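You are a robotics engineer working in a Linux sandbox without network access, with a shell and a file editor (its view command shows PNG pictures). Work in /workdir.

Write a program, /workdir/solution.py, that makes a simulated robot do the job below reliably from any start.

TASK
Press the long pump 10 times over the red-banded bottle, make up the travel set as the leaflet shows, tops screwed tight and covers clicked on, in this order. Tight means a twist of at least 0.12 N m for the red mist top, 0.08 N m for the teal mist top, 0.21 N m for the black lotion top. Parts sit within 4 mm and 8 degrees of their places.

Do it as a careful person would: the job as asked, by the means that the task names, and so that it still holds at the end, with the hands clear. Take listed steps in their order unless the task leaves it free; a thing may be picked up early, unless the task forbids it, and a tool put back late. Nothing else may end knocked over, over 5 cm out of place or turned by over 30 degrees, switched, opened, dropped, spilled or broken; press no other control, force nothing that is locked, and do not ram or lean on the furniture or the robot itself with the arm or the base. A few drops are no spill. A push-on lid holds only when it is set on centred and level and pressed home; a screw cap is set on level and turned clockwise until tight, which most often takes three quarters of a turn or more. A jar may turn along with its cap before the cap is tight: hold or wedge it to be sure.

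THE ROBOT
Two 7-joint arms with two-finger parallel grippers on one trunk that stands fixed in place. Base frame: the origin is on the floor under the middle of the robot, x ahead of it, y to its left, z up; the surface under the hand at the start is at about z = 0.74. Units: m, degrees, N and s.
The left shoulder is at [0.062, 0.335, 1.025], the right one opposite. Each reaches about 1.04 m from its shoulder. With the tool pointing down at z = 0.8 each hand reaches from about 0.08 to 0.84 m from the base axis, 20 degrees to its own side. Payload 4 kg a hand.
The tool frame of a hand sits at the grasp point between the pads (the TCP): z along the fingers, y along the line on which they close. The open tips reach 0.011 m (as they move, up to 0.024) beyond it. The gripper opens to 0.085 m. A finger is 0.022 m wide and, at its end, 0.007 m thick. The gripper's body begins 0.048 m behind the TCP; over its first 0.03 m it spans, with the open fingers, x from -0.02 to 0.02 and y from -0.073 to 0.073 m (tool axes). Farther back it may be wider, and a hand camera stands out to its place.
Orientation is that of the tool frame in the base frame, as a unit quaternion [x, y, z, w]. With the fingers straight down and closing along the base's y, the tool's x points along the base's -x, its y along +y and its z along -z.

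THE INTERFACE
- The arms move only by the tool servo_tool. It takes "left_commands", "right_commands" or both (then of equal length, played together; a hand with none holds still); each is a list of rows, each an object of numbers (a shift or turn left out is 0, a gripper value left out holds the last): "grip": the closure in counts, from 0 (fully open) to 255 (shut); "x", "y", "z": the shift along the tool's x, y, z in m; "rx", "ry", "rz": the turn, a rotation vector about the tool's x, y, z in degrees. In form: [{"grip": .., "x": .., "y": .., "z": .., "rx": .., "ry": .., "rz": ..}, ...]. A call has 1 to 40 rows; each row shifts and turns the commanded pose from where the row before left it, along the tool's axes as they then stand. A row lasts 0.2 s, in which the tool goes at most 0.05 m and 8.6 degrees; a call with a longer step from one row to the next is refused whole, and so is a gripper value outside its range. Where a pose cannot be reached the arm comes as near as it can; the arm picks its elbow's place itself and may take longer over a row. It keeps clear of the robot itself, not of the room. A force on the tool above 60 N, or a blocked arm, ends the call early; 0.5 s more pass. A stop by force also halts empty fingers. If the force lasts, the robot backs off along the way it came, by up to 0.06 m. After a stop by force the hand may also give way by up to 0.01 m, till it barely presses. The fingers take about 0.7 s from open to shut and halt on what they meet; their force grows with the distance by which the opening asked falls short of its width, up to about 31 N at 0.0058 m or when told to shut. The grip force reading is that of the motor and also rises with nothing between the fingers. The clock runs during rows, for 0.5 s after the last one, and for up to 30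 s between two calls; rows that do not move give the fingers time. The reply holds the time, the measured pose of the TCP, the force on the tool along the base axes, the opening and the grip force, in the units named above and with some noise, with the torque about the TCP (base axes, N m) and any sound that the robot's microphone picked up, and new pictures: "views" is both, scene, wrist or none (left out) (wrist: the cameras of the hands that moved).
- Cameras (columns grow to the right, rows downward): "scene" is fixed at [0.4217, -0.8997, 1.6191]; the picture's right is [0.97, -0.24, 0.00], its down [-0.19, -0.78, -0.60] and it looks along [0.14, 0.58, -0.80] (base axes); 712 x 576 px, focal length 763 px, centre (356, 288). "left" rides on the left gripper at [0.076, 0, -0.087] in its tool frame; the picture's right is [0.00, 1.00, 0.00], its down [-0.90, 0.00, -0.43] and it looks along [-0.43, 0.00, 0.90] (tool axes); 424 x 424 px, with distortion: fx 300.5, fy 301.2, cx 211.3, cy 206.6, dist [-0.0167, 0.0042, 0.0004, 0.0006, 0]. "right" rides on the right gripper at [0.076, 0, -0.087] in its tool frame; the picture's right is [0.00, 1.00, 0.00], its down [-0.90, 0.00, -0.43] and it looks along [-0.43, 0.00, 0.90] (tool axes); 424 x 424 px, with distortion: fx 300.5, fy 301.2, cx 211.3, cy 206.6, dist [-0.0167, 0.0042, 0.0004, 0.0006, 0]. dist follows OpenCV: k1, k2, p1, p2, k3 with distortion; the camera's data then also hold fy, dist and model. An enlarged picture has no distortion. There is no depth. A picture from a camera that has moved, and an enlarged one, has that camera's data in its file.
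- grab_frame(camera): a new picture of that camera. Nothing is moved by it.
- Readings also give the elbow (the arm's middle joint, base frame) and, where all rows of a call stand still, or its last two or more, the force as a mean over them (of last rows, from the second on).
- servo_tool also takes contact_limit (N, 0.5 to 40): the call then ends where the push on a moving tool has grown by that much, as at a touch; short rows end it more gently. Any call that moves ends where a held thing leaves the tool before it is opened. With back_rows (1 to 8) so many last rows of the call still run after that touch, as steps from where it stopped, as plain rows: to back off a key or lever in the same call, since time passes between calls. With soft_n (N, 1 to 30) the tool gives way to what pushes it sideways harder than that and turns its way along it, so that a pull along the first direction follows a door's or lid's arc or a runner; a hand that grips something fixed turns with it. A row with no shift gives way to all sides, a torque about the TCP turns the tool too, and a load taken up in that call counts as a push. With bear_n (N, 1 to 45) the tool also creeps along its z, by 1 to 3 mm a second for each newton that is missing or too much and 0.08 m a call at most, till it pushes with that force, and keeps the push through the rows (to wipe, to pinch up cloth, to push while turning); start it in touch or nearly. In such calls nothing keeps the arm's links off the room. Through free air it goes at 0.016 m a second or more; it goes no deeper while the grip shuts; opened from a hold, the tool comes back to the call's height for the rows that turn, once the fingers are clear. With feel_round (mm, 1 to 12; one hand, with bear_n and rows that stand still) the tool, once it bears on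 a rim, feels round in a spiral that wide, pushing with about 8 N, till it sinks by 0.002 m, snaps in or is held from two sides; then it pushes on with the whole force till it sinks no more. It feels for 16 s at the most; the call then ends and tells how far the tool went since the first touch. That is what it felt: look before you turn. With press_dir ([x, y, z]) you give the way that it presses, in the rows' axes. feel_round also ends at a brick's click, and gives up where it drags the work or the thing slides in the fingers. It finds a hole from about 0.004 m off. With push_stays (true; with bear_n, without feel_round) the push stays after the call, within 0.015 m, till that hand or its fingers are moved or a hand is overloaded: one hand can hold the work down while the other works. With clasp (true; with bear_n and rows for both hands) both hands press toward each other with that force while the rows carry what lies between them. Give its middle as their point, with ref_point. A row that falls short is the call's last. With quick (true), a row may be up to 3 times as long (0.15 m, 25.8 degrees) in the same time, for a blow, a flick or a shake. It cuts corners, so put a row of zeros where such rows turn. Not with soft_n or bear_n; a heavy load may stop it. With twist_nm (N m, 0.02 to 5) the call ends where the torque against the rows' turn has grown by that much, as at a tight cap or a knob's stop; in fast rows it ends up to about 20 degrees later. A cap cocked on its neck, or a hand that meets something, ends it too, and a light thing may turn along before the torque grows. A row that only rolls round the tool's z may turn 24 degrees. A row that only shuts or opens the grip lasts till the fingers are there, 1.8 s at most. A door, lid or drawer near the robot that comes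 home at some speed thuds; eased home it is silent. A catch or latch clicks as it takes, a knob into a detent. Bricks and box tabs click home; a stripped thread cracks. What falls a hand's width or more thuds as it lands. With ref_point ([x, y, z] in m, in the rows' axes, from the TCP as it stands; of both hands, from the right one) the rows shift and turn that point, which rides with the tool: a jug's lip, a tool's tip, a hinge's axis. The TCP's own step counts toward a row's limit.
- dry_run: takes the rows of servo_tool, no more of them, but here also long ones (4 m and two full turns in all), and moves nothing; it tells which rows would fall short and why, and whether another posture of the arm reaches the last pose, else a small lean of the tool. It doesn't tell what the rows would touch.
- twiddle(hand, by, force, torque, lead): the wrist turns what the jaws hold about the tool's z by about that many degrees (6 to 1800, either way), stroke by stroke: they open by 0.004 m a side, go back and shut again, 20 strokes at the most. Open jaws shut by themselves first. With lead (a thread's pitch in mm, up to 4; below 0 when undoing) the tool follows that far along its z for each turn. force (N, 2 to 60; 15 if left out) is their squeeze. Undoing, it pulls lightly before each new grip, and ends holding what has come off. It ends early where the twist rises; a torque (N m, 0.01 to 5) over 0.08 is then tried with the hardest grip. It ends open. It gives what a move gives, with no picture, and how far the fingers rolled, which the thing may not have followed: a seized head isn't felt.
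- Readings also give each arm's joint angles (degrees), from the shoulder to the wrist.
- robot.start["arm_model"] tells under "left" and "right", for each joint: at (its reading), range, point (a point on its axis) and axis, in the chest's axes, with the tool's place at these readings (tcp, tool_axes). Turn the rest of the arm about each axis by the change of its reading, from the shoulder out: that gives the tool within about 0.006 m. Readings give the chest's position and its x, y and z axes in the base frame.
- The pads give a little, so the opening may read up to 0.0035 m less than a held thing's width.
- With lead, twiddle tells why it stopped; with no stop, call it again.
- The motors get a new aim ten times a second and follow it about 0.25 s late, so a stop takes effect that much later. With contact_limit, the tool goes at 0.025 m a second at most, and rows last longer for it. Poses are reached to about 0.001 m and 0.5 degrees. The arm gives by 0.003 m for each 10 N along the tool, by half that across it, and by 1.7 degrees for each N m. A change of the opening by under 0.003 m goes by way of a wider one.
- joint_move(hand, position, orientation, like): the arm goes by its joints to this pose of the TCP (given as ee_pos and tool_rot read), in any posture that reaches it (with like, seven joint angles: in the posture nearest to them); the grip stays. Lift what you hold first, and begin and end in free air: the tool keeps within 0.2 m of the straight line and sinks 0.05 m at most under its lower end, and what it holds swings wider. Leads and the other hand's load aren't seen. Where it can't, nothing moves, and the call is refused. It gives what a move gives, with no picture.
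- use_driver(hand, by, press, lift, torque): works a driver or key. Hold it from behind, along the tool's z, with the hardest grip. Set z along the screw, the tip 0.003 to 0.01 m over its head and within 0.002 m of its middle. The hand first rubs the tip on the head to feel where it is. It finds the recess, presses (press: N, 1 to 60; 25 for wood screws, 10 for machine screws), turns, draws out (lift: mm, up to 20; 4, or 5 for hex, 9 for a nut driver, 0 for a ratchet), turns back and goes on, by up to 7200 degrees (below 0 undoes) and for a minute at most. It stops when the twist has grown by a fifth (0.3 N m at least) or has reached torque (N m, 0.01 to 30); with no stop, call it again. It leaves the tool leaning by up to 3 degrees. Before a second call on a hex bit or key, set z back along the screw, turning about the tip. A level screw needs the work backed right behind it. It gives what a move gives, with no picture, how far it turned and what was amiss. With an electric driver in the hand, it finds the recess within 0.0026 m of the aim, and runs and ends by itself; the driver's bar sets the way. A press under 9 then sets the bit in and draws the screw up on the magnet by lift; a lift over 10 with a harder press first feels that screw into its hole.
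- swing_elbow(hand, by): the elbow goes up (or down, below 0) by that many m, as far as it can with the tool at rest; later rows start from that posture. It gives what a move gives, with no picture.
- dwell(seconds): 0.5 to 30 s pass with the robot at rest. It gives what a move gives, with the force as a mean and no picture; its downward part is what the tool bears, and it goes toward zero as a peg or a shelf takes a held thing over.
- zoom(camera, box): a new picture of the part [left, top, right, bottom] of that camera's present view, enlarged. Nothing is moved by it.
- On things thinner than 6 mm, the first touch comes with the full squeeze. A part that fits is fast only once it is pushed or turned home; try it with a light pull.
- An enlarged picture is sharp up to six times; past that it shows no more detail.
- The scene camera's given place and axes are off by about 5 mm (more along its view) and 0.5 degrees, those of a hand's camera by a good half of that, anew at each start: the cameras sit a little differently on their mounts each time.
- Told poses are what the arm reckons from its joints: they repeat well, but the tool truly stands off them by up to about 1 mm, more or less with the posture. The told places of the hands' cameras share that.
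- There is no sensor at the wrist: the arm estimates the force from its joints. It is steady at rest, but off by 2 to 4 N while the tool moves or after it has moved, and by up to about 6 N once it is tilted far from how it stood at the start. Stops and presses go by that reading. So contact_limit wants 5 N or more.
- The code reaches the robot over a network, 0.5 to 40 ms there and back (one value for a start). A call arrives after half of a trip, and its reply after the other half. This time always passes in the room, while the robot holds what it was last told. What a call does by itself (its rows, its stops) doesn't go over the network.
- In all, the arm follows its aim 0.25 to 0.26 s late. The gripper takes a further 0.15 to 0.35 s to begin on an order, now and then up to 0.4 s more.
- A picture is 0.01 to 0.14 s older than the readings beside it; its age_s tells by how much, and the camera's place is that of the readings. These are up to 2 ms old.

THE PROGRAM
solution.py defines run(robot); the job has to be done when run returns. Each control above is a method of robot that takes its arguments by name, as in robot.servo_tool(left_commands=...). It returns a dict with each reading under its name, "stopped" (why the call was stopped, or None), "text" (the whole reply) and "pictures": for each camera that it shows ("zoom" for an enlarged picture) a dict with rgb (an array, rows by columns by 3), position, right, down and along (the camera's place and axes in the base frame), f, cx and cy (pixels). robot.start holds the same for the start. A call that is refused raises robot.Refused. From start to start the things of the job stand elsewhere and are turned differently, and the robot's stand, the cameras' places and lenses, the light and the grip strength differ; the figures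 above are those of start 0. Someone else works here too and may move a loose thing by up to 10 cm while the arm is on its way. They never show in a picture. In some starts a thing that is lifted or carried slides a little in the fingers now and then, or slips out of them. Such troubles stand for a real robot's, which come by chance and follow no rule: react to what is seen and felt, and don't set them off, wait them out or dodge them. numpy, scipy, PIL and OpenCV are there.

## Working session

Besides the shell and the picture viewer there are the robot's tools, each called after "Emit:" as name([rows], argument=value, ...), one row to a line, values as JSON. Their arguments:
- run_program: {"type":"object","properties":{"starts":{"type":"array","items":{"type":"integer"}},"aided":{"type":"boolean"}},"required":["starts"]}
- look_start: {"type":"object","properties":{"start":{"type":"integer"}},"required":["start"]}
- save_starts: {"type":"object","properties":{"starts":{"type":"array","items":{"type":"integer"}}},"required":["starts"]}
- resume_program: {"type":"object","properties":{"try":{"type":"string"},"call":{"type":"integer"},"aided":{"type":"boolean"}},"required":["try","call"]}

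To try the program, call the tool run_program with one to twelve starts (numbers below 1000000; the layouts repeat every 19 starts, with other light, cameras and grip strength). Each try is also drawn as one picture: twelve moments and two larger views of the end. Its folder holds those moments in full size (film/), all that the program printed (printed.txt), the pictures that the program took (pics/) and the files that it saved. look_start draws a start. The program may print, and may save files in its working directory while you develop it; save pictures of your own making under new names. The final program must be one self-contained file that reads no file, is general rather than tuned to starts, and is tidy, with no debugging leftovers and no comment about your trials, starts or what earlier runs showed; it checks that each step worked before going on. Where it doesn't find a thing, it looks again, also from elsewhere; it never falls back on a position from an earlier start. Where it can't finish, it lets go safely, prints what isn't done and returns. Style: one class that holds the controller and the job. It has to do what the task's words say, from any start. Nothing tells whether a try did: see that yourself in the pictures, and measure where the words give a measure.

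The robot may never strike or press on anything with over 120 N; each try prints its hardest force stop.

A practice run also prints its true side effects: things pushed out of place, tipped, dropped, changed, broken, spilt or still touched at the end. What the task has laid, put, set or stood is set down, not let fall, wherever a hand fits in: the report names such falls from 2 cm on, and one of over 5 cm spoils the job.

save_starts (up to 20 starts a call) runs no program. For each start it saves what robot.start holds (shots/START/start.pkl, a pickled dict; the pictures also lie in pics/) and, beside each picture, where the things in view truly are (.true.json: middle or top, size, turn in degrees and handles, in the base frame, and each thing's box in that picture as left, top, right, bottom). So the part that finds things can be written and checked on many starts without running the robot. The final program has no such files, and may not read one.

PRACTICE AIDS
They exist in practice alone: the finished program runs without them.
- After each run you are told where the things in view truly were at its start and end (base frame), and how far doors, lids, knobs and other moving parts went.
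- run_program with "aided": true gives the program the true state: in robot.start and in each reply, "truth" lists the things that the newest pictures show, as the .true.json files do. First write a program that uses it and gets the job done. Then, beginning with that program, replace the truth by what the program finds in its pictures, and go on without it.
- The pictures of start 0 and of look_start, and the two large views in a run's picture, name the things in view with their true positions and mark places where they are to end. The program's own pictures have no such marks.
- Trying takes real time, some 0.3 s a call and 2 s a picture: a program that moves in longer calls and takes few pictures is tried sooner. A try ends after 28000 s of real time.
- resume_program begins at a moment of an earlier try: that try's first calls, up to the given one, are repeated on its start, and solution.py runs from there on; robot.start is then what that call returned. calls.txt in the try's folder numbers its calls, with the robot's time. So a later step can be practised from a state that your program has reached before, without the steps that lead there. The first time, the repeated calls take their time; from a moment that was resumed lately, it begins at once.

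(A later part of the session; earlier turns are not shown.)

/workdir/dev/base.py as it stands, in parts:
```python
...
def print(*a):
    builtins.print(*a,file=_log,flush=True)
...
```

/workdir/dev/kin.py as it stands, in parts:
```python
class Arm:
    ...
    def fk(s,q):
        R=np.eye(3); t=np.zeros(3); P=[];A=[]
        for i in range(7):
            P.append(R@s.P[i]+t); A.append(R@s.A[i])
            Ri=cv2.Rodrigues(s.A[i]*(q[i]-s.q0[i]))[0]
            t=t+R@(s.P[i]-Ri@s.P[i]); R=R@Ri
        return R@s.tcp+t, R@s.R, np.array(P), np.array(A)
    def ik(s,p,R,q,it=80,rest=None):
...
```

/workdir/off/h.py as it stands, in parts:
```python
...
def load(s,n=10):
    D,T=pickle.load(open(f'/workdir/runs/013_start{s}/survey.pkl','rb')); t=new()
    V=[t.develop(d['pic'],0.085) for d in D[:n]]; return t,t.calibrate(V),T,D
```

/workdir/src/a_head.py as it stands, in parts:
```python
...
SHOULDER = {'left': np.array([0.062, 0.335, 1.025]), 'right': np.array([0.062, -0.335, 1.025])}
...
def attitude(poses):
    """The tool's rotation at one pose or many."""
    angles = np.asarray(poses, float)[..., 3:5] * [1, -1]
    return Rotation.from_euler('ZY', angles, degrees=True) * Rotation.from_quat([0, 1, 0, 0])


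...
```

```bash
cd /workdir && cat dev/base.py && cat dev/e7.py && cat dev/e8.py && cat dev/e9.py && cat dev/kin.py && cat off/h.py off/fp.py off/map.py last.sh mont.py tt.py && ls runs
```

```text
import numpy as np, cv2, time, pickle
from scipy.spatial.transform import Rotation as Rot
np.set_printoptions(precision=4, suppress=True, linewidth=200)
def down(yaw, pitch=0.0):
    """tool pointing down; yaw 0: camera on the -x side. pitch>0 leans the fingers forward (away from the camera side)"""
    return Rot.from_euler('z', yaw, degrees=True) * Rot.from_euler('y', -pitch, degrees=True) * Rot.from_quat([0, 1, 0, 0])
def cam_pose(target, dist, yaw, elev):
    """tool pose so that the camera looks at target from dist, with elev degrees below the horizontal"""
    R = down(yaw, 90-elev-25.4)
    along = R.apply([-0.429, 0, 0.903])
    c = np.asarray(target) - dist*along
    return c - R.apply([0.076, 0, -0.087]), R
class Dev:
    def __init__(s, robot):
        s.r = robot; s.last = dict(robot.start); s.T = {}; s.upd(robot.start); s.log=[]; s.cams=dict(robot.start.get('pictures') or {})
    def upd(s, r):
        s.last.update({k:v for k,v in r.items() if k!='pictures'})
        seen={}
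        for t in r.get('truth') or []: s.T[t['name']] = t
        return r
    def pose(s, h):
        return np.array(s.last[h+'_ee_pos']), Rot.from_quat(s.last[h+'_tool_rot'])
    def rows(s, h, p, R, v=0.04, w=8.0, grip=None, start=None):
        p0, R0 = start or s.pose(h)
        if R is None: R = R0
        rv = (R0.inv()*R).as_rotvec()
        n = int(max(np.ceil(np.linalg.norm(p-p0)/v), np.ceil(np.degrees(np.linalg.norm(rv))/w), 1))
        out=[]
        for i in range(n):
            Ri = R0*Rot.from_rotvec(rv*i/n)
            d = Ri.inv().apply((p-p0)/n); a = np.degrees(rv/n)
            row = dict(zip(['x','y','z','rx','ry','rz'], map(float, list(d)+list(a))))
            if grip is not None: row['grip']=grip
            out.append(row)
        return out
    def servo(s, h, rows, **kw):
        for i in range(0,len(rows),40):
            r = s.upd(s.r.servo_tool(**{h+'_commands': rows[i:i+40]}, **kw))
            if r['stopped']: break
        return r
    def go(s, h, p, R=None, v=0.04, w=8.0, grip=None, tag='', **kw):
        p=np.array(p,float)
        r = s.servo(h, s.rows(h, p, R, v, w, grip), **kw)
        s.show(h, tag+' go', p)
        return r
    def show(s,h,tag,p=None):
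        r=s.last
        print('%6.1f'%r['clock'], h[0], tag, np.array(r[h+'_ee_pos']), '' if p is None else 'err %s'%((np.array(r[h+'_ee_pos'])-p)*1000).round(1), 'F',r[h+'_contact_force'], 'T', r[h+'_ft_torque'], 'gap',r[h+'_finger_gap'], r[h+'_gripper_force'], 'j', np.round(r[h+'_joint angles']).astype(int).tolist(), (r['stopped'] or '')[:70])
    def grip(s,h,g):
        r=s.servo(h,[{'grip':g}]); s.show(h,'grip %s'%g); return r
    def pic(s,c):
        s.cams[c]=s.upd(s.r.grab_frame(camera=c))['pictures'][c]; return s.cams[c]
    def zoom(s,c,box):
        return s.upd(s.r.zoom(camera=c,box=[int(b) for b in box]))['pictures']['zoom']
    def zoom_at(s,c,P,size):
        if c not in s.cams: s.pic(c)
        if c=='scene': cam=s.cams['scene']; pos=cam['position']; M=np.array([cam['right'],cam['down'],cam['along']])
        else:
            cam=s.cams[c]; p,R=s.pose(c); pos=p+R.apply([0.076,0,-0.087]); M=R.apply([[0,1,0],[-0.903,0,-0.429],[-0.429,0,0.903]])
        q=M@(np.asarray(P)-pos); u=cam['f']*q[0]/q[2]+cam['cx']; v=cam['f']*q[1]/q[2]+cam['cy']; h=cam['f']*size/q[2]/2
        H,W=cam['rgb'].shape[:2]
        return s.zoom(c,[max(u-h,0),max(v-h,0),min(u+h,W),min(v+h,H)])
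    def at(s,n): return np.array(s.T[n]['centre'])
    def fix(s,h,p,R=None,tag='',**kw):
        r=s.servo(h,s.rows(h,np.array(p,float),R,**kw)+[{}])
        for i in range(2):
            pp,RR=s.pose(h)
            if np.linalg.norm(pp-p)<0.0005 or r['stopped']: break
            r=s.servo(h,s.rows(h,np.array(p,float),R)+[{}])
        s.show(h,tag+' fix',np.array(p)); return r
    def jm(s,h,p,R,like=None):
        r=s.upd(s.r.joint_move(hand=h,position=[float(x) for x in p],orientation=[float(x) for x in R.as_quat()],**({'like':like} if like else {}))); s.show(h,'jm',np.array(p)); return r
def extra(r): return [l for l in r['text'].split('\n') if not l.startswith(('left_','right_','chest','clock','right joints','left joints'))]
def st(d,*ns):
    return ' | '.join('%s %s yaw %s tilt %s z %s'%(n[:8],d.T[n]['centre'],d.T[n].get('yaw'),d.T[n].get('tilt'),d.T[n].get('foot_top_z',d.T[n].get('now'))) for n in ns if n in d.T)
def hole(d,i):
    c=d.T['bamboo caddy']; a=np.radians(c['yaw']); return np.array(c['centre'][:2])+[-0.075,-0.027,0.021,0.073][i]*np.array([np.cos(a),np.sin(a)])
import builtins
_log=open('log.txt','w')
def print(*a):
    builtins.print(*a,file=_log,flush=True)
def yaw_of(R):
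    y=R.apply([0,1,0]); return np.degrees(np.arctan2(y[1],y[0]))-90
def yrows(d,h,p1,yaw1,pitch1,n=None):
    p0,R0=d.pose(h); R1=down(yaw1,pitch1); y0=yaw_of(R0)
    sh=np.array([0.062,0.335 if h=='left' else -0.335]); az=np.degrees(np.arctan2(p0[1]-sh[1],p0[0]-sh[0])); j7=d.last[h+'_joint angles'][6]
    guess=az+180+(j7 if h=='right' else -j7); y0+=360*round((guess-y0)/360)
    dy=yaw1-y0; rest=(R0.inv()*Rot.from_euler('z',-dy,degrees=True)*R1).as_rotvec()
    n=n or int(max(np.ceil(np.linalg.norm(p1-p0)/0.048),np.ceil(np.hypot(dy,np.degrees(np.linalg.norm(rest)))/8.3),1))
    out=[];Rp=R0
    for i in range(1,n+1):
        Ri=Rot.from_euler('z',dy*i/n,degrees=True)*R0*Rot.from_rotvec(rest*i/n)
        out.append(dict(zip(['x','y','z','rx','ry','rz'],map(float,list(Rp.inv().apply((p1-p0)/n))+list(np.degrees((Rp.inv()*Ri).as_rotvec()))))));Rp=Ri
    return out
def tq(d,tag):
    r=d.upd(d.r.dwell(seconds=0.6))
    b=d.T['red-banded bottle'];t=d.T['red mist top']
    print('%6.1f'%r['clock'],tag,'z %.4f'%r['right_ee_pos'][2],'Fr',r['right_contact_force'],'Tr',r['right_ft_torque'][2],'Tl',r['left_ft_torque'][2],'j7',r['right_joint angles'][6],'bottle',b['yaw'],b['tilt'],'top',t['yaw'],'rel',(t['yaw']-b['yaw'])%360,t['foot_top_z'][1],extra(r))
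def run(robot):
    d=Dev(robot); h='right'; N=['red-banded bottle','red mist top']
    B=d.at('red-banded bottle'); P=d.at('red mist top'); CV=d.at('red cover'); yaw=45; H=hole(d,0)
    RL=down(-45+180,-75); aL=RL.apply([0,0,1]); GL=np.array([H[0],H[1],0.797])-0.008*aL
    d.jm('left',GL-0.12*aL+[0,0,0.08],RL,[71,67,4,111,-24,-72,-3])
    d.go(h,[B[0],B[1],0.9],down(yaw),grip=90)
    d.fix(h,[B[0],B[1],0.812],down(yaw),v=0.03)
    d.grip(h,255)
    d.go(h,[B[0],B[1],0.85],down(yaw))
    d.fix(h,[H[0],H[1],0.85],down(yaw))
    r=d.go(h,[H[0],H[1],0.81],down(yaw),v=0.005,contact_limit=6)
    if d.pose(h)[0][2]>0.83: r=d.servo(h,[{}]*5,bear_n=10,feel_round=3); d.show(h,'feel')
    d.grip(h,120); d.go(h,[H[0],H[1],0.92],down(yaw)); d.pic(h)
    B=d.at('red-banded bottle'); GL=np.array([B[0],B[1],0.797])-0.008*aL
    d.go('left',GL-0.05*aL,RL,grip=130); d.pic('left'); d.fix('left',GL,RL,v=0.02); print(st(d,*N)); d.grip('left',255); print(st(d,*N)); d.pic('left')
    d.go(h,[P[0],P[1],0.92],down(60),grip=140)
    d.fix(h,[P[0],P[1],0.843],down(60),v=0.02)
    d.grip(h,255)
    d.go(h,[P[0],P[1],0.93],down(60),v=0.02)
    B=d.at('red-banded bottle')
    d.go(h,[B[0],B[1],0.95],down(135)); d.pic('left')
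    d.fix(h,[B[0],B[1],0.94],down(135));
    d.go(h,[B[0],B[1],0.868],down(135),v=0.005,contact_limit=6); d.pic('left'); d.zoom_at('left',[B[0],B[1],0.84],0.05); d.pic(h); d.zoom_at(h,[B[0],B[1],0.84],0.05); print(st(d,*N))
    d.go(h,[B[0],B[1],0.85],down(135),v=0.003,contact_limit=6); print(st(d,*N))
    if d.pose(h)[0][2]>0.858: r=d.servo(h,[{}]*5,bear_n=8,feel_round=3); d.show(h,'feel'); print(extra(r),st(d,*N))
    d.zoom_at('left',[B[0],B[1],0.84],0.05)
    for a in (-120,180,0,0):
        print('dry',a,d.r.dry_run(right_commands=[{'rz':a}])['text'])
    r=d.upd(d.r.twiddle(hand=h,by=720,force=20,torque=0.1,lead=3)); d.show(h,'twiddle'); print(extra(r),st(d,*N)); d.pic('scene')
    d.grip(h,255); tq(d,'grip')
    for i in range(14):
        r=d.servo(h,[{'rz':3}]); print(extra(r)) if extra(r) else 0; tq(d,'t%d'%i)
    d.grip(h,150); tq(d,'open')
    p,R=d.pose(h); d.go(h,p+[0,0,0.08],R)
    R=down(135); d.go(h,[CV[0],CV[1],0.93],down(90)); R=down(20); d.go(h,[CV[0],CV[1],0.9],R); d.fix(h,[CV[0],CV[1],0.774],R,v=0.02); d.grip(h,255); d.go(h,[CV[0],CV[1],0.93],R); d.pic(h)
    T=d.at('red mist top'); d.fix(h,[T[0],T[1],0.91],down(45)); d.pic(h); d.pic('left'); print(st(d,'red cover','red mist top'))
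    d.go(h,[T[0],T[1],0.86],down(45),v=0.003,contact_limit=6); print(extra(d.last),st(d,'red cover','red mist top'))
    for i in range(8):
        r=d.servo(h,[{'z':0.003}]); d.show(h,'push'); print(extra(r),st(d,'red cover','red mist button'))
    d.zoom_at('left',[B[0],B[1],0.85],0.06)
VIEWS=[([0.36,-0.62,1.04],-15,15),([0.38,-0.36,1.04],20,15),([0.36,-0.12,1.04],60,15),([0.50,-0.42,1.06],90,0),([0.58,-0.70,1.06],100,10),([0.60,-0.50,1.08],170,-10),([0.58,-0.25,1.08],210,-10),([0.45,-0.15,1.06],280,5)]
def run(robot):
    d=Dev(robot); h='right'; out=[]
    def snap(c,tag=''):
        p=d.pic(c); out.append(dict(cam=c,pic=p,pose=d.pose(c) if c!='scene' else None,truth=dict(d.T),tag=tag))
    d.servo('left',yrows(d,'left',np.array([0.45,0.25,1.08]),120,-65)); d.show('left','park')
    for i,(p,yaw,pitch) in enumerate(VIEWS):
        d.servo(h,yrows(d,h,np.array(p),yaw,pitch)); d.show(h,'view',np.array(p)); snap(h,'survey')
        if i in (0,): snap('scene','survey')
    snap('left','survey')
    d.servo(h,yrows(d,h,np.array([0.45,-0.4,1.06]),40,0))
    for n,size in [('red-banded bottle',0.11),('teal-banded bottle',0.11),('black-banded bottle',0.11),('balm jar',0.08),('bamboo caddy',0.26),('red mist top',0.15),('red cover',0.06),('long pump',0.14)]:
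        if n not in d.T: continue
        P=d.at(n); az=np.degrees(np.arctan2(P[1]+0.335,P[0]-0.062))
        if 'top' in n: P=P+[0,0,0.04]
        for yaw in (az+10,az+70):
            dist=0.27 if 'pump' in n else 0.33
            p,R=cam_pose(P,dist,yaw,50)
            p[2]=max(p[2],0.99)
            d.servo(h,yrows(d,h,p,yaw,14.6)); d.show(h,n,p)
            out.append(dict(cam=h,pic=d.zoom_at(h,P,size),pose=d.pose(h),truth=dict(d.T),tag=n))
    pickle.dump(out,open('survey.pkl','wb'))
VIEWS=[(.36,-.60,1.06,-20,10),(.56,-.52,1.04,0,25),(.54,-.40,1.03,10,30),(.48,-.26,1.06,70,20),(.56,-.36,1.05,70,25),(.50,-.44,1.05,90,25),(.56,-.36,1.08,180,15),(.54,-.50,1.08,185,15),(.56,-.48,1.07,270,20),(.68,-.42,1.04,285,25)]
def run(robot):
    d=Dev(robot); h='right'; out=[]
    def go(v,tag):
        rows=yrows(d,h,np.array(v[:3]),v[3],v[4])
        d.servo(h,rows); d.show(h,tag,np.array(v[:3]))
        a=d.pose(h)
        r=d.servo(h,[{}],views='wrist'); b=d.pose(h); print('   settle',(b[0]-a[0])*1000,np.degrees((a[1].inv()*b[1]).as_rotvec()))
        out.append(dict(pic=r['pictures'][h],pose=b,tag=tag,q=r[h+'_joint angles']))
    r=robot.dry_run(right_commands=[{'rz':-200}]); print({k:v for k,v in r.items() if k!='pictures'})
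    r=robot.dry_run(right_commands=[{'rz':100}]); print({k:v for k,v in r.items() if k!='pictures'})
    for v in VIEWS: go(v,'survey')
    T=dict(d.T)
    d.servo(h,yrows(d,h,np.array([.42,-.18,1.0]),340,0))
    for y in (340,250,160,70): go((.42,-.18,.96,y,0),'roll')
    for y in (70,160,250,340): go((.42,-.18,.89,y,0),'roll')
    pickle.dump((out,T),open('survey.pkl','wb'))
class Arm:
    def __init__(s, m, chest):
        s.q0=np.radians(m['at']); s.lim=np.radians(m['range']); s.P=np.array(m['point'])+chest; s.A=np.array(m['axis'],float); s.A/=np.linalg.norm(s.A,axis=1)[:,None]
        s.tcp=np.array(m['tcp'])+chest; s.R=Rot.from_matrix(np.array(m['tool_axes']).T).as_matrix()
    def fk(s,q):
        R=np.eye(3); t=np.zeros(3); P=[];A=[]
        for i in range(7):
            P.append(R@s.P[i]+t); A.append(R@s.A[i])
            Ri=cv2.Rodrigues(s.A[i]*(q[i]-s.q0[i]))[0]
            t=t+R@(s.P[i]-Ri@s.P[i]); R=R@Ri
        return R@s.tcp+t, R@s.R, np.array(P), np.array(A)
    def ik(s,p,R,q,it=80,rest=None):
        q=np.array(q,float); R=R.as_matrix()
        for k in range(it):
            pp,RR,P,A=s.fk(q)
            e=np.r_[p-pp,0.3*cv2.Rodrigues(R@RR.T)[0].ravel()]
            J=np.r_[np.cross(A,pp-P).T,0.3*A.T]
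            Ji=J.T@np.linalg.inv(J@J.T+1e-4*np.eye(6))
            dq=Ji@e
            if rest is not None and k<it-15: dq+=(np.eye(7)-Ji@J)@(rest-q)*0.2
            dq*=min(1,0.3/max(np.abs(dq).max(),1e-9))
            q=np.clip(q+dq,s.lim[:,0],s.lim[:,1])
        return q,np.linalg.norm(e)
import pickle,time,sys
src=open('/workdir/src/a_head.py').read()+'class TravelSet:\n'+open('/workdir/src/c_see.py').read()
exec(src)
np.set_printoptions(precision=4,suppress=True,linewidth=200)
sys.path.insert(0,'/workdir')
def new():
    t=TravelSet.__new__(TravelSet); t.mount=np.zeros(6); t.table=TABLE; t.shapes=outlines(); return t
NAMES={'red bottle':'red-banded bottle','teal bottle':'teal-banded bottle','black bottle':'black-banded bottle','jar':'balm jar','red cover':'red cover','teal cover':'teal cover','red top':'red mist top','teal top':'teal mist top','black top':'black lotion top'}
def load(s,n=10):
    D,T=pickle.load(open(f'/workdir/runs/013_start{s}/survey.pkl','rb')); t=new()
    V=[t.develop(d['pic'],0.085) for d in D[:n]]; return t,t.calibrate(V),T,D
from h import *
import os
def cached(s):
    f=f'/workdir/off/cache{s}.pkl'
    if os.path.exists(f):
        D,T=pickle.load(open(f'/workdir/runs/013_start{s}/survey.pkl','rb')); t=new(); t.mount,t.table=pickle.load(open(f,'rb'))
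        return t,[t.develop(d['pic'],0.085) for d in D[:10]],T,D
    t,V,T,D=load(s); pickle.dump((t.mount,t.table),open(f,'wb')); return t,V,T,D
if __name__=='__main__':
  for s in range(10):
    t,V,T,D=cached(s); o=''
    for n in sys.argv[1:]:
        n=n.replace('_',' ')
        c=t.candidates(V,n,t.table+(RACK_TOP if 'top' in n else 0),(0.58,-0.42),(0.34,0.46))
        P=np.array(T[NAMES[n]]['centre'][:2] if n in NAMES else T['long pump']['handles'][0][:2])
        good=[a for a in c if np.linalg.norm(a[0]-P)<0.008]; bad=[a for a in c if np.linalg.norm(a[0]-P)>0.02]
        near=min(T,key=lambda k:np.linalg.norm(bad[0][0]-T[k]['centre'][:2]))
        o+=' |%s %s/%.2f %s %.0f'%(n[0]+n.split()[-1][0],'%.2f(%.1f)'%(good[0][1],np.linalg.norm(good[0][0]-P)*1000) if good else 'MISS',bad[0][1],''.join(w[:2] for w in near.split()),1000*np.linalg.norm(bad[0][0]-T[near]['centre'][:2]))
    print(o)
from fp import *
from PIL import Image
ims=[]
for s in range(10):
    t,V,T,D=cached(s); yes=0;n=0
    for v in V:
        im,seen=t.flatten(v,0.005); w=(abs(im[...,0])<0.12)&(im[...,1]>-0.22)&(im[...,1]<0.35)&(im[...,2]>-0.9)
        yes=yes+(w&seen); n=n+seen
    o=np.dstack([np.where(n>0,255*(yes==0),60),255*yes/np.maximum(n,1),60*(n==0)]).astype(np.uint8)[::-1,::-1]
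    ims.append(cv2.resize(o,None,fx=1.5,fy=1.5,interpolation=cv2.INTER_NEAREST))
Image.fromarray(np.vstack([np.hstack(ims[:4]),np.hstack(ims[4:8]),np.hstack(ims[8:]+ims[:2])])).save('v/a.png')
#!/bin/bash
# last.sh width npics [dir]
D=${3:-$(ls -d runs/* | tail -1)}; date; echo $D; rm -f v/a.png; cat $(find $D -name log.txt) | cut -c1-${1:-230}; cd $D/pics; python3 /workdir/mont.py /workdir/v/a.png 4 ${SZ:-356} $(ls *.png | grep -v ^000 | tail -${2:-8})
import sys,glob
from PIL import Image, ImageDraw
def mont(fs,out,cols=3,size=None,label=True):
    ims=[Image.open(f).convert('RGB') for f in fs]
    if size: ims=[i.resize((size,int(size*i.size[1]/i.size[0])),Image.LANCZOS) for i in ims]
    w=max(i.size[0] for i in ims);h=max(i.size[1] for i in ims)
    W=Image.new('RGB',(w*min(cols,len(ims)),h*((len(ims)+cols-1)//cols)))
    for k,i in enumerate(ims):
        W.paste(i,(w*(k%cols),h*(k//cols)))
        if label: ImageDraw.Draw(W).text((w*(k%cols)+3,h*(k//cols)+3),fs[k].split('/')[-1][:-4],fill=(255,255,0))
    W.save(out)
if __name__=='__main__':
    mont(sys.argv[4:],sys.argv[1],int(sys.argv[2]),int(sys.argv[3]) or None)
import json,pickle,numpy as np
def truth(s):
    T={}
    for c in ['scene','left','right']:
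        for t in json.load(open(f'shots/{s}/pics/000_{c}.true.json'))['things']: T[t['name']]=t
    return T
if __name__=='__main__':
  for s in range(19):
    T=truth(s); S=pickle.load(open(f'shots/{s}/start.pkl','rb'))
    def f(n,y=False):
        if n not in T: return '   --   '
        t=T[n]; return '(%.3f,%.3f'%tuple(t['centre'][:2])+(',%d'%t['yaw'] if y else '')+')'
    p=T['long pump']; d=np.array(p['centre'])-p['handles'][0]
    print(s,'z',T['bamboo caddy']['foot_top_z'][0],'san','(%.3f,%.3f)'%tuple(p['handles'][0][:2]),'spout %.0f'%np.degrees(np.arctan2(d[1],d[0])),'cad',f('bamboo caddy',1),'R',f('red-banded bottle'),'T',f('teal-banded bottle'),'K',f('black-banded bottle'),'jar',f('balm jar'),'rtop',f('red mist top',1),'rc',f('red cover'),'tc',f('teal cover'), 'cam',S['pictures']['scene']['position'].round(2),round(S['pictures']['scene']['f']))
002_start1
003_start7
004_start7
005_start3
006_start3
007_start3
008_start3
009_start3
010_start16
011_start0
011_start12
011_start4
012_start0
012_start12
012_start4
013_start0
013_start1
013_start2
013_start3
013_start4
013_start5
013_start6
013_start7
013_start8
013_start9
```

View /workdir/start0/pics/000_scene.png

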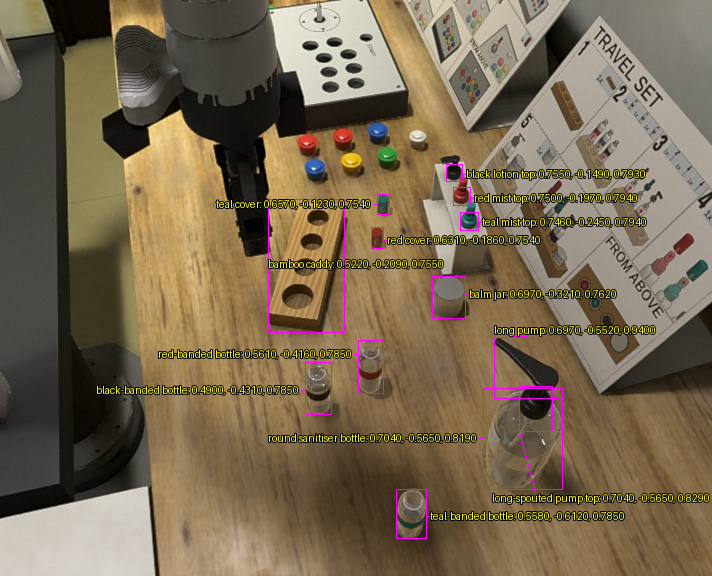

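```bash
cd /workdir && ls v; python3 - <<'E'
import pickle,json
D,T=pickle.load(open('runs/013_start0/survey.pkl','rb'))
for k,v in T.items(): print(json.dumps(v)[:330])
E
ls runs/013_start0 runs/013_start0/pics | head -50; head -30 runs/013_start0/calls.txt
```

```text
a.png
all0.png
all1.png
all2.png
b.png
{"name": "long pump", "centre": [0.697, -0.552, 0.94], "handles": [[0.704, -0.565, 0.948]], "moves": "slides", "axis": [0.0, 0.0, -1.0], "now": -0.0, "shut_open": [0.0, 0.02]}
{"name": "red-banded bottle", "centre": [0.561, -0.416, 0.785], "size": [0.031, 0.031, 0.091], "yaw": 106.0, "tilt": 0, "foot_top_z": [0.74, 0.831]}
{"name": "bamboo caddy", "centre": [0.522, -0.209, 0.755], "size": [0.215, 0.068, 0.03], "yaw": -113.0, "tilt": 0, "foot_top_z": [0.74, 0.77]}
{"name": "teal-banded bottle", "centre": [0.558, -0.612, 0.785], "size": [0.031, 0.031, 0.091], "yaw": -61.0, "tilt": 0, "foot_top_z": [0.74, 0.831]}
{"name": "black-banded bottle", "centre": [0.49, -0.431, 0.785], "size": [0.031, 0.031, 0.091], "yaw": 143.0, "tilt": 0, "foot_top_z": [0.74, 0.831]}
{"name": "balm jar", "centre": [0.697, -0.321, 0.762], "size": [0.042, 0.042, 0.043], "yaw": -174.0, "tilt": 0, "foot_top_z": [0.74, 0.783]}
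{"name": "red mist top", "centre": [0.75, -0.197, 0.794], "size": [0.023, 0.023, 0.094], "yaw": 175.0, "tilt": 0, "foot_top_z": [0.747, 0.84]}
{"name": "red cover", "centre": [0.631, -0.186, 0.754], "size": [0.019, 0.018, 0.028], "yaw": -5.0, "tilt": 0, "foot_top_z": [0.74, 0.768]}
{"name": "teal mist top", "centre": [0.746, -0.245, 0.794], "size": [0.023, 0.023, 0.094], "yaw": 175.0, "tilt": 0, "foot_top_z": [0.747, 0.84]}
{"name": "teal cover", "centre": [0.657, -0.123, 0.754], "size": [0.019, 0.018, 0.028], "yaw": -5.0, "tilt": 0, "foot_top_z": [0.74, 0.768]}
{"name": "black lotion top", "centre": [0.755, -0.149, 0.793], "size": [0.023, 0.023, 0.092], "yaw": 175.0, "tilt": 0, "foot_top_z": [0.747, 0.838]}
{"name": "long-spouted pump top", "centre": [0.704, -0.565, 0.829], "size": [0.033, 0.033, 0.16], "yaw": -152.0, "tilt": 0, "foot_top_z": [0.749, 0.909]}
{"name": "round sanitiser bottle", "centre": [0.704, -0.565, 0.819], "size": [0.074, 0.072, 0.158], "yaw": -152.0, "tilt": 0, "foot_top_z": [0.74, 0.898]}
{"name": "teal mist button", "centre": [0.746, -0.245, 0.851], "handles": [[0.746, -0.245, 0.859]], "moves": "slides", "axis": [0.0, 0.0, -1.0], "now": -0.0, "shut_open": [0.0, 0.005]}
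{"name": "red mist button", "centre": [0.75, -0.197, 0.851], "handles": [[0.75, -0.197, 0.859]], "moves": "slides", "axis": [0.0, 0.0, -1.0], "now": -0.0, "shut_open": [0.0, 0.005]}
{"name": "black lotion pump", "centre": [0.749, -0.149, 0.851], "handles": [[0.755, -0.149, 0.855]], "moves": "slides", "axis": [0.0, 0.0, -1.0], "now": -0.0, "shut_open": [0.0, 0.006]}
{"name": "blue arcade button", "centre": [0.57, -0.025, 0.754], "size": [0.033, 0.033, 0.029], "yaw": 0.0, "tilt": 0, "foot_top_z": [0.74, 0.769]}
{"name": "drying stand", "centre": [0.75, -0.197, 0.78], "size": [0.15, 0.07, 0.08], "yaw": -95.0, "tilt": 0, "foot_top_z": [0.74, 0.82]}
runs/013_start0:
calls.txt
film
film.png
log.txt
pics
printed.txt
solution.py
survey.pkl

runs/013_start0/pics:
000_left.json
000_left.png
000_right.json
000_right.png
000_scene.json
000_scene.png
004_right.json
004_right.png
006_right.json
006_right.png
009_right.json
009_right.png
011_right.json
011_right.png
013_right.json
013_right.png
016_right.json
016_right.png
018_right.json
018_right.png
021_right.json
021_right.png
023_right.json
023_right.png
026_right.json
026_right.png
030_right.json
030_right.png
032_right.json
032_right.png
035_right.json
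035_right.png
037_right.json
037_right.png
040_right.json
040_right.png
042_right.json
042_right.png
045_right.json
1 0.0 s dry_run
2 0.0 s dry_run
3 1.7 s servo_tool
4 2.4 s servo_tool
5 3.9 s servo_tool
6 4.6 s servo_tool
7 5.7 s servo_tool
8 6.4 s servo_tool
9 8.7 s servo_tool
10 9.4 s servo_tool
11 10.5 s servo_tool
12 11.2 s servo_tool
13 12.3 s servo_tool
14 13.0 s servo_tool
15 15.7 s servo_tool
16 16.4 s servo_tool
17 17.5 s servo_tool
18 18.2 s servo_tool
19 20.9 s servo_tool
20 21.6 s servo_tool
21 22.8 s servo_tool
22 23.5 s servo_tool
23 26.3 s servo_tool
24 27.8 s servo_tool
25 28.5 s servo_tool
26 31.2 s servo_tool
27 31.9 s servo_tool
28 34.6 s servo_tool
29 35.3 s servo_tool
30 38.0 s servo_tool
```

```bash
cd /workdir && python3 tt.py; for d in runs/00*; do echo $d; ls $d/pics | tr '\n' ' '; echo; done
```

```text
0 z 0.74 san (0.704,-0.565) spout 118 cad (0.522,-0.209,-113) R (0.561,-0.416) T (0.558,-0.612) K (0.490,-0.431) jar (0.697,-0.321) rtop (0.750,-0.197,175) rc (0.631,-0.186) tc (0.657,-0.123) cam [ 0.42 -0.9   1.62] 763
1 z 0.74 san (0.692,-0.620) spout 120 cad (0.650,-0.434,153) R (0.459,-0.363) T (0.409,-0.696) K (0.512,-0.671) jar (0.719,-0.110) rtop (0.662,-0.257,174) rc (0.543,-0.244) tc (0.569,-0.181) cam [ 0.34 -1.03  1.55] 638
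2 z 0.74 san (0.687,-0.566) spout 103 cad (0.514,-0.453,-71) R (0.510,-0.680) T (0.655,-0.399) K (0.509,-0.194) jar (0.732,-0.438) rtop (0.679,-0.193,179) rc (0.559,-0.190) tc (0.581,-0.125) cam [ 0.37 -0.35  1.83] 597
3 z 0.74 san (0.803,-0.552) spout 150 cad (0.612,-0.342,-97) R (0.478,-0.535) T (0.464,-0.384) K (0.660,-0.548) jar (0.574,-0.562) rtop (0.724,-0.175,179) rc (0.604,-0.172) tc (0.626,-0.108) cam [ 0.32 -0.3   1.86] 628
4 z 0.74 san (0.778,-0.647) spout 111 cad (0.580,-0.372,-141) R (0.666,-0.559) T (0.588,-0.581) K (0.803,-0.462) jar (0.784,-0.334) rtop (0.750,-0.187,-176) rc (0.630,-0.196) tc (0.646,-0.129) cam [ 0.27 -0.08  2.02] 710
5 z 0.74 san (0.645,-0.567) spout 90 cad (0.613,-0.394,-178) R (0.454,-0.372) T (0.378,-0.336) K (0.309,-0.534) jar (0.538,-0.568) rtop (0.569,-0.240,172) rc (0.450,-0.224) tc (0.479,-0.162) cam [ 0.21 -0.03  2.14] 791
6 z 0.74 san (0.749,-0.544) spout 126 cad (0.487,-0.347,120) R (0.486,-0.503) T (0.672,-0.459) K (0.758,-0.406) jar (0.734,-0.693) rtop (0.729,-0.251,168) rc (0.612,-0.227) tc (0.644,-0.168) cam [ 0.36 -0.53  1.86] 791
7 z 0.74 san (0.734,-0.686) spout 98 cad (0.613,-0.447,-89) R (0.471,-0.539) T (0.527,-0.559) K (0.609,-0.613) jar (0.721,-0.527) rtop (0.722,-0.308,175) rc (0.603,-0.297) tc (0.629,-0.234) cam [ 0.39 -0.53  1.84] 791
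8 z 0.74 san (0.770,-0.529) spout 141 cad (0.611,-0.325,-91) R (0.540,-0.412) T (0.774,-0.286) K (0.478,-0.245) jar (0.719,-0.352) rtop (0.710,-0.164,-179) rc (0.590,-0.165) tc (0.609,-0.100) cam [ 0.43 -0.28  1.83] 569
9 z 0.74 san (0.691,-0.551) spout 129 cad (0.695,-0.350,-3) R (0.669,-0.656) T (0.565,-0.487) K (0.524,-0.407) jar (0.478,-0.558) rtop (0.677,-0.188,-169) rc (0.559,-0.212) tc (0.566,-0.144) cam [ 0.39 -0.21  1.86] 623
10 z 0.74 san (0.752,-0.592) spout 129 cad (0.612,-0.376,-84) R (0.753,-0.369) T (0.502,-0.370) K (0.702,-0.393) jar (0.509,-0.455) rtop (0.701,-0.135,-174) rc (0.582,-0.147) tc (0.595,-0.080) cam [0.2  0.15 1.96] 720
11 z 0.74 san (0.751,-0.571) spout 90 cad (0.452,-0.343,160) R (0.613,-0.443) T (0.535,-0.582) K (0.789,-0.373) jar (0.512,-0.113) rtop (0.721,-0.197,177) rc (0.601,-0.190) tc (0.625,-0.126) cam [ 0.37 -0.34  1.87] 558
12 z 0.74 san (0.693,-0.589) spout 107 cad (0.514,-0.576,-177) R (0.442,-0.252) T (0.645,-0.479) K (0.389,-0.424) jar (0.505,-0.350) rtop (0.630,-0.237,175) rc (0.510,-0.226) tc (0.536,-0.163) cam [ 0.34 -0.34  1.85] 579
13 z 0.74 san (0.646,-0.628) spout 155 cad (0.359,-0.437,-48) R (0.555,-0.488) T (0.572,-0.313) K (0.629,-0.392) jar (0.622,-0.482) rtop (0.644,-0.220,-169) rc (0.527,-0.243) tc (0.534,-0.175) cam [ 0.24 -0.23  1.84] 694
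14 z 0.74 san (0.694,-0.688) spout 120 cad (0.561,-0.411,99) R (0.491,-0.744) T (0.443,-0.477) K (0.611,-0.577) jar (0.424,-0.403) rtop (0.665,-0.271,180) rc (0.545,-0.270) tc (0.566,-0.205) cam [ 0.33 -0.31  1.85] 582
15 z 0.74 san (0.750,-0.572) spout 129 cad (0.685,-0.357,-168) R (0.673,-0.451) T (0.485,-0.525) K (0.491,-0.418) jar (0.439,-0.342) rtop (0.629,-0.172,-163) rc (0.514,-0.208) tc (0.514,-0.140) cam [ 0.37 -0.15  1.86] 538
16 z 0.74 san (0.674,-0.519) spout 115 cad (0.480,-0.321,-135) R (0.529,-0.569) T (0.643,-0.303) K (0.719,-0.399) jar (0.705,-0.309) rtop (0.670,-0.165,180) rc (0.550,-0.165) tc (0.570,-0.100) cam [ 0.31 -0.05  1.78] 597
17 z 0.74 san (0.740,-0.567) spout 94 cad (0.528,-0.332,-112) R (0.611,-0.562) T (0.741,-0.266) K (0.566,-0.506) jar (0.664,-0.397) rtop (0.678,-0.146,-179) rc (0.558,-0.148) tc (0.577,-0.082) cam [ 0.37 -0.23  1.83] 554
18 z 0.74 san (0.703,-0.610) spout 135 cad (0.532,-0.426,89) R (0.621,-0.376) T (0.535,-0.617) K (0.719,-0.341) jar (0.674,-0.499) rtop (0.652,-0.200,178) rc (0.532,-0.196) tc (0.554,-0.132) cam [ 0.33 -0.09  1.82] 574
runs/002_start1
000_left.json 000_left.png 000_right.json 000_right.png 000_scene.json 000_scene.png 
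runs/003_start7
000_left.json 000_left.png 000_right.json 000_right.png 000_scene.json 000_scene.png 001_zoom.json 001_zoom.png 002_zoom.json 002_zoom.png 003_zoom.json 003_zoom.png 004_zoom.json 004_zoom.png 005_zoom.json 005_zoom.png 006_zoom.json 006_zoom.png 007_zoom.json 007_zoom.png 008_zoom.json 008_zoom.png 009_zoom.json 009_zoom.png 010_zoom.json 010_zoom.png 
runs/004_start7
000_left.json 000_left.png 000_right.json 000_right.png 000_scene.json 000_scene.png 002_right.json 002_right.png 003_zoom.json 003_zoom.png 004_scene.json 004_scene.png 007_right.json 007_right.png 008_zoom.json 008_zoom.png 009_zoom.json 009_zoom.png 010_zoom.json 010_zoom.png 011_zoom.json 011_zoom.png 015_right.json 015_right.png 016_zoom.json 016_zoom.png 017_zoom.json 017_zoom.png 022_left.json 022_left.png 023_zoom.json 023_zoom.png 026_zoom.json 026_zoom.png 028_zoom.json 028_zoom.png 029_right.json 029_right.png 
runs/005_start3
000_left.json 000_left.png 000_right.json 000_right.png 000_scene.json 000_scene.png 005_right.json 005_right.png 009_right.json 009_right.png 016_scene.json 016_scene.png 020_right.json 020_right.png 023_right.json 023_right.png 025_right.json 025_right.png 029_right.json 029_right.png 032_right.json 032_right.png 034_right.json 034_right.png 035_scene.json 035_scene.png 038_scene.json 038_scene.png 041_scene.json 041_scene.png 044_scene.json 044_scene.png 047_scene.json 047_scene.png 050_scene.json 050_scene.png 
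runs/006_start3
054_scene.json 054_scene.png 055_scene.json 055_scene.png 
runs/007_start3
000_left.json 000_left.png 000_right.json 000_right.png 000_scene.json 000_scene.png 009_right.json 009_right.png 018_right.json 018_right.png 026_right.json 026_right.png 032_right.json 032_right.png 046_zoom.json 046_zoom.png 050_right.json 050_right.png 051_zoom.json 051_zoom.png 
runs/008_start3
052_zoom.json 052_zoom.png 053_scene.json 053_scene.png 064_scene.json 064_scene.png 
runs/009_start3
066_scene.json 066_scene.png 067_scene.json 067_scene.png 086_right.json 086_right.png 
```

```bash
cd /workdir && python3 mont.py v/a.png 5 300 runs/003_start7/pics/0*_zoom.png
```

```text
(no output)
```

View /workdir/v/a.png

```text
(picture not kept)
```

```bash
cd /workdir && python3 - <<'E'
import pickle,numpy as np,cv2
from scipy.spatial.transform import Rotation as Rot
exec(open('src/a_head.py').read()); exec(open('dev/kin.py').read())
np.set_printoptions(precision=3,suppress=True,linewidth=200)
S=pickle.load(open('shots/0/start.pkl','rb'))
print([k for k in S if k!='pictures'])
m=S['arm_model']['left']; print(m['range'])
A=Arm(m,np.array([0,0,1.025]))
like=np.radians([54,67,-3,113,4,-75,3])
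for p in [(0.42,0.14,0.92,90,-80),(0.42,0.0,0.95,90,-80),(0.40,-0.05,0.98,95,-75),(0.45,0.0,1.0,90,-70),(0.36,-0.1,0.95,100,-80),(0.45,-0.25,0.797,120,-80),(0.45,-0.15,0.797,110,-80),(0.45,-0.15,0.797,100,-80),(0.45,-0.05,0.797,100,-80),(0.38,-0.2,0.797,100,-80),(0.38,-0.2,0.797,140,-80),(0.38,-0.3,0.797,150,-80),(0.38,-0.45,0.797,140,-80),(0.5,-0.45,0.797,120,-80)]:
    q,e=A.ik(np.array(p[:3]),attitude(p),like,rest=like)
    w=np.array(p[:3])-0.3095*attitude(p).apply([0,0,1])
    print(p,np.degrees(q).round(),'%.4f'%e,'span %.3f'%np.linalg.norm(w-SHOULDER['left']),'elbow',A.fk(q)[2][3], 'wrist',w)
E
grep -n "jm\|^ *[0-9.]* l " runs/007_start3/log.txt runs/010_start16/log.txt | cut -c1-260; cat runs/007_start3/log.txt | cut -c1-250 | sed -n 18,60p
```

```text
['stopped', 'text', 'clock', 'left_ee_pos', 'left_tool_rot', 'left_contact_force', 'left_ft_torque', 'left_finger_gap', 'left_gripper_force', 'left_joint angles', 'left_elbow', 'right_ee_pos', 'right_tool_rot', 'right_contact_force', 'right_ft_torque', 'right_finger_gap', 'right_gripper_force', 'right_joint angles', 'right_elbow', 'chest position', 'chest axes', 'arm_model']
[[-175.0, 175.0], [-126.0, 126.0], [-175.0, 175.0], [2.0, 145.0], [-175.0, 175.0], [-117.0, 117.0], [-175.0, 175.0]]
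(0.42, 0.14, 0.92, 90, -80) [   3.   55.   29.  120.  103. -105.   -2.] 0.0000 span 0.378 elbow [0.408 0.318 1.261] wrist [0.42  0.445 0.974]
(0.42, 0.0, 0.95, 90, -80) [ 20.  48.  22. 124.  84. -95. -11.] 0.0000 span 0.360 elbow [0.359 0.229 1.303] wrist [0.42  0.305 1.004]
(0.4, -0.05, 0.98, 95, -75) [ 27.  37.  16. 130.  74. -80. -17.] 0.0000 span 0.326 elbow [0.288 0.222 1.362] wrist [0.374 0.248 1.06 ]
(0.45, 0.0, 1.0, 90, -70) [ 27.  36.  31. 117.  90. -87. -32.] 0.0000 span 0.399 elbow [0.284 0.222 1.364] wrist [0.45  0.291 1.106]
(0.36, -0.1, 0.95, 100, -80) [ 31.  46.   5. 138.  52. -85.   1.] 0.0000 span 0.281 elbow [0.322 0.177 1.317] wrist [0.307 0.2   1.004]
(0.45, -0.25, 0.797, 120, -80) [ 52.  71.  -2. 110.   8. -80.   2.] 0.0000 span 0.435 elbow [0.311 0.023 1.165] wrist [0.298 0.014 0.851]
(0.45, -0.15, 0.797, 110, -80) [ 39.  71.   7. 119.  33. -92.   0.] 0.0000 span 0.388 elbow [0.373 0.082 1.159] wrist [0.346 0.136 0.851]
(0.45, -0.15, 0.797, 100, -80) [ 36.  71.  11. 112.  48. -90.  -5.] 0.0000 span 0.420 elbow [0.384 0.099 1.161] wrist [0.397 0.15  0.851]
(0.45, -0.05, 0.797, 100, -80) [ 27.  73.  17. 119.  60. -99.   1.] 0.0000 span 0.387 elbow [0.422 0.155 1.15 ] wrist [0.397 0.25  0.851]
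(0.38, -0.2, 0.797, 100, -80) [ 44.  71.   5. 117.  37. -89.   1.] 0.0000 span 0.395 elbow [0.348 0.055 1.161] wrist [0.327 0.1   0.851]
(0.38, -0.2, 0.797, 140, -80) [ 65.  73. -12. 118. -30. -95.   5.] 0.0000 span 0.390 elbow [ 0.232 -0.032  1.152] wrist [ 0.147 -0.004  0.851]
(0.38, -0.3, 0.797, 150, -80) [ 70.  75. -20.  93. -46. -85.  23.] 0.0000 span 0.516 elbow [ 0.203 -0.05   1.137] wrist [ 0.116 -0.148  0.851]
(0.38, -0.45, 0.797, 140, -80) [ 72.  81. -20.  67. -41. -65.  37.] 0.0000 span 0.620 elbow [ 0.194 -0.063  1.096] wrist [ 0.147 -0.254  0.851]
(0.5, -0.45, 0.797, 120, -80) [ 59.  79.  -4.  67.  -0. -45.   4.] 0.0000 span 0.619 elbow [ 0.277 -0.021  1.109] wrist [ 0.348 -0.186  0.851]
runs/010_start16/log.txt:1:  10.0 l jm [ 0.4454 -0.1809  0.9097] err [-0.2 -0.4 -0.4] F [-0.7, 2.6, -0.3] T [0.12, -0.27, -0.31] gap 0.0852 0.0 j [54, 49, -7, 126, -16, -71, 7] 
runs/010_start16/log.txt:10:  28.0 l  go [ 0.4946 -0.2279  0.8117] err [ 0.2  0.5 -0.3] F [-1.2, 3.2, 1.8] T [0.12, 0.17, -0.23] gap 0.042 0.0 j [53, 65, -5, 109, -12, -70, 6] 
runs/010_start16/log.txt:11:  31.1 l  fix [ 0.5285 -0.2627  0.8001] err [-0.  -0.2  1. ] F [0.1, 3.8, 1.3] T [0.13, 0.11, -0.4] gap 0.042 0.0 j [53, 68, -4, 99, -11, -63, 7] 
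runs/010_start16/log.txt:13:  32.4 l grip 255 [ 0.5285 -0.2628  0.8002]  F [0.2, 3.9, 1.2] T [0.13, 0.08, -0.46] gap 0.0295 39.7 j [53, 68, -4, 99, -11, -63, 7] grep: runs/007_start3/log.txt: No such file or directory
cat: runs/007_start3/log.txt: No such file or directory
```

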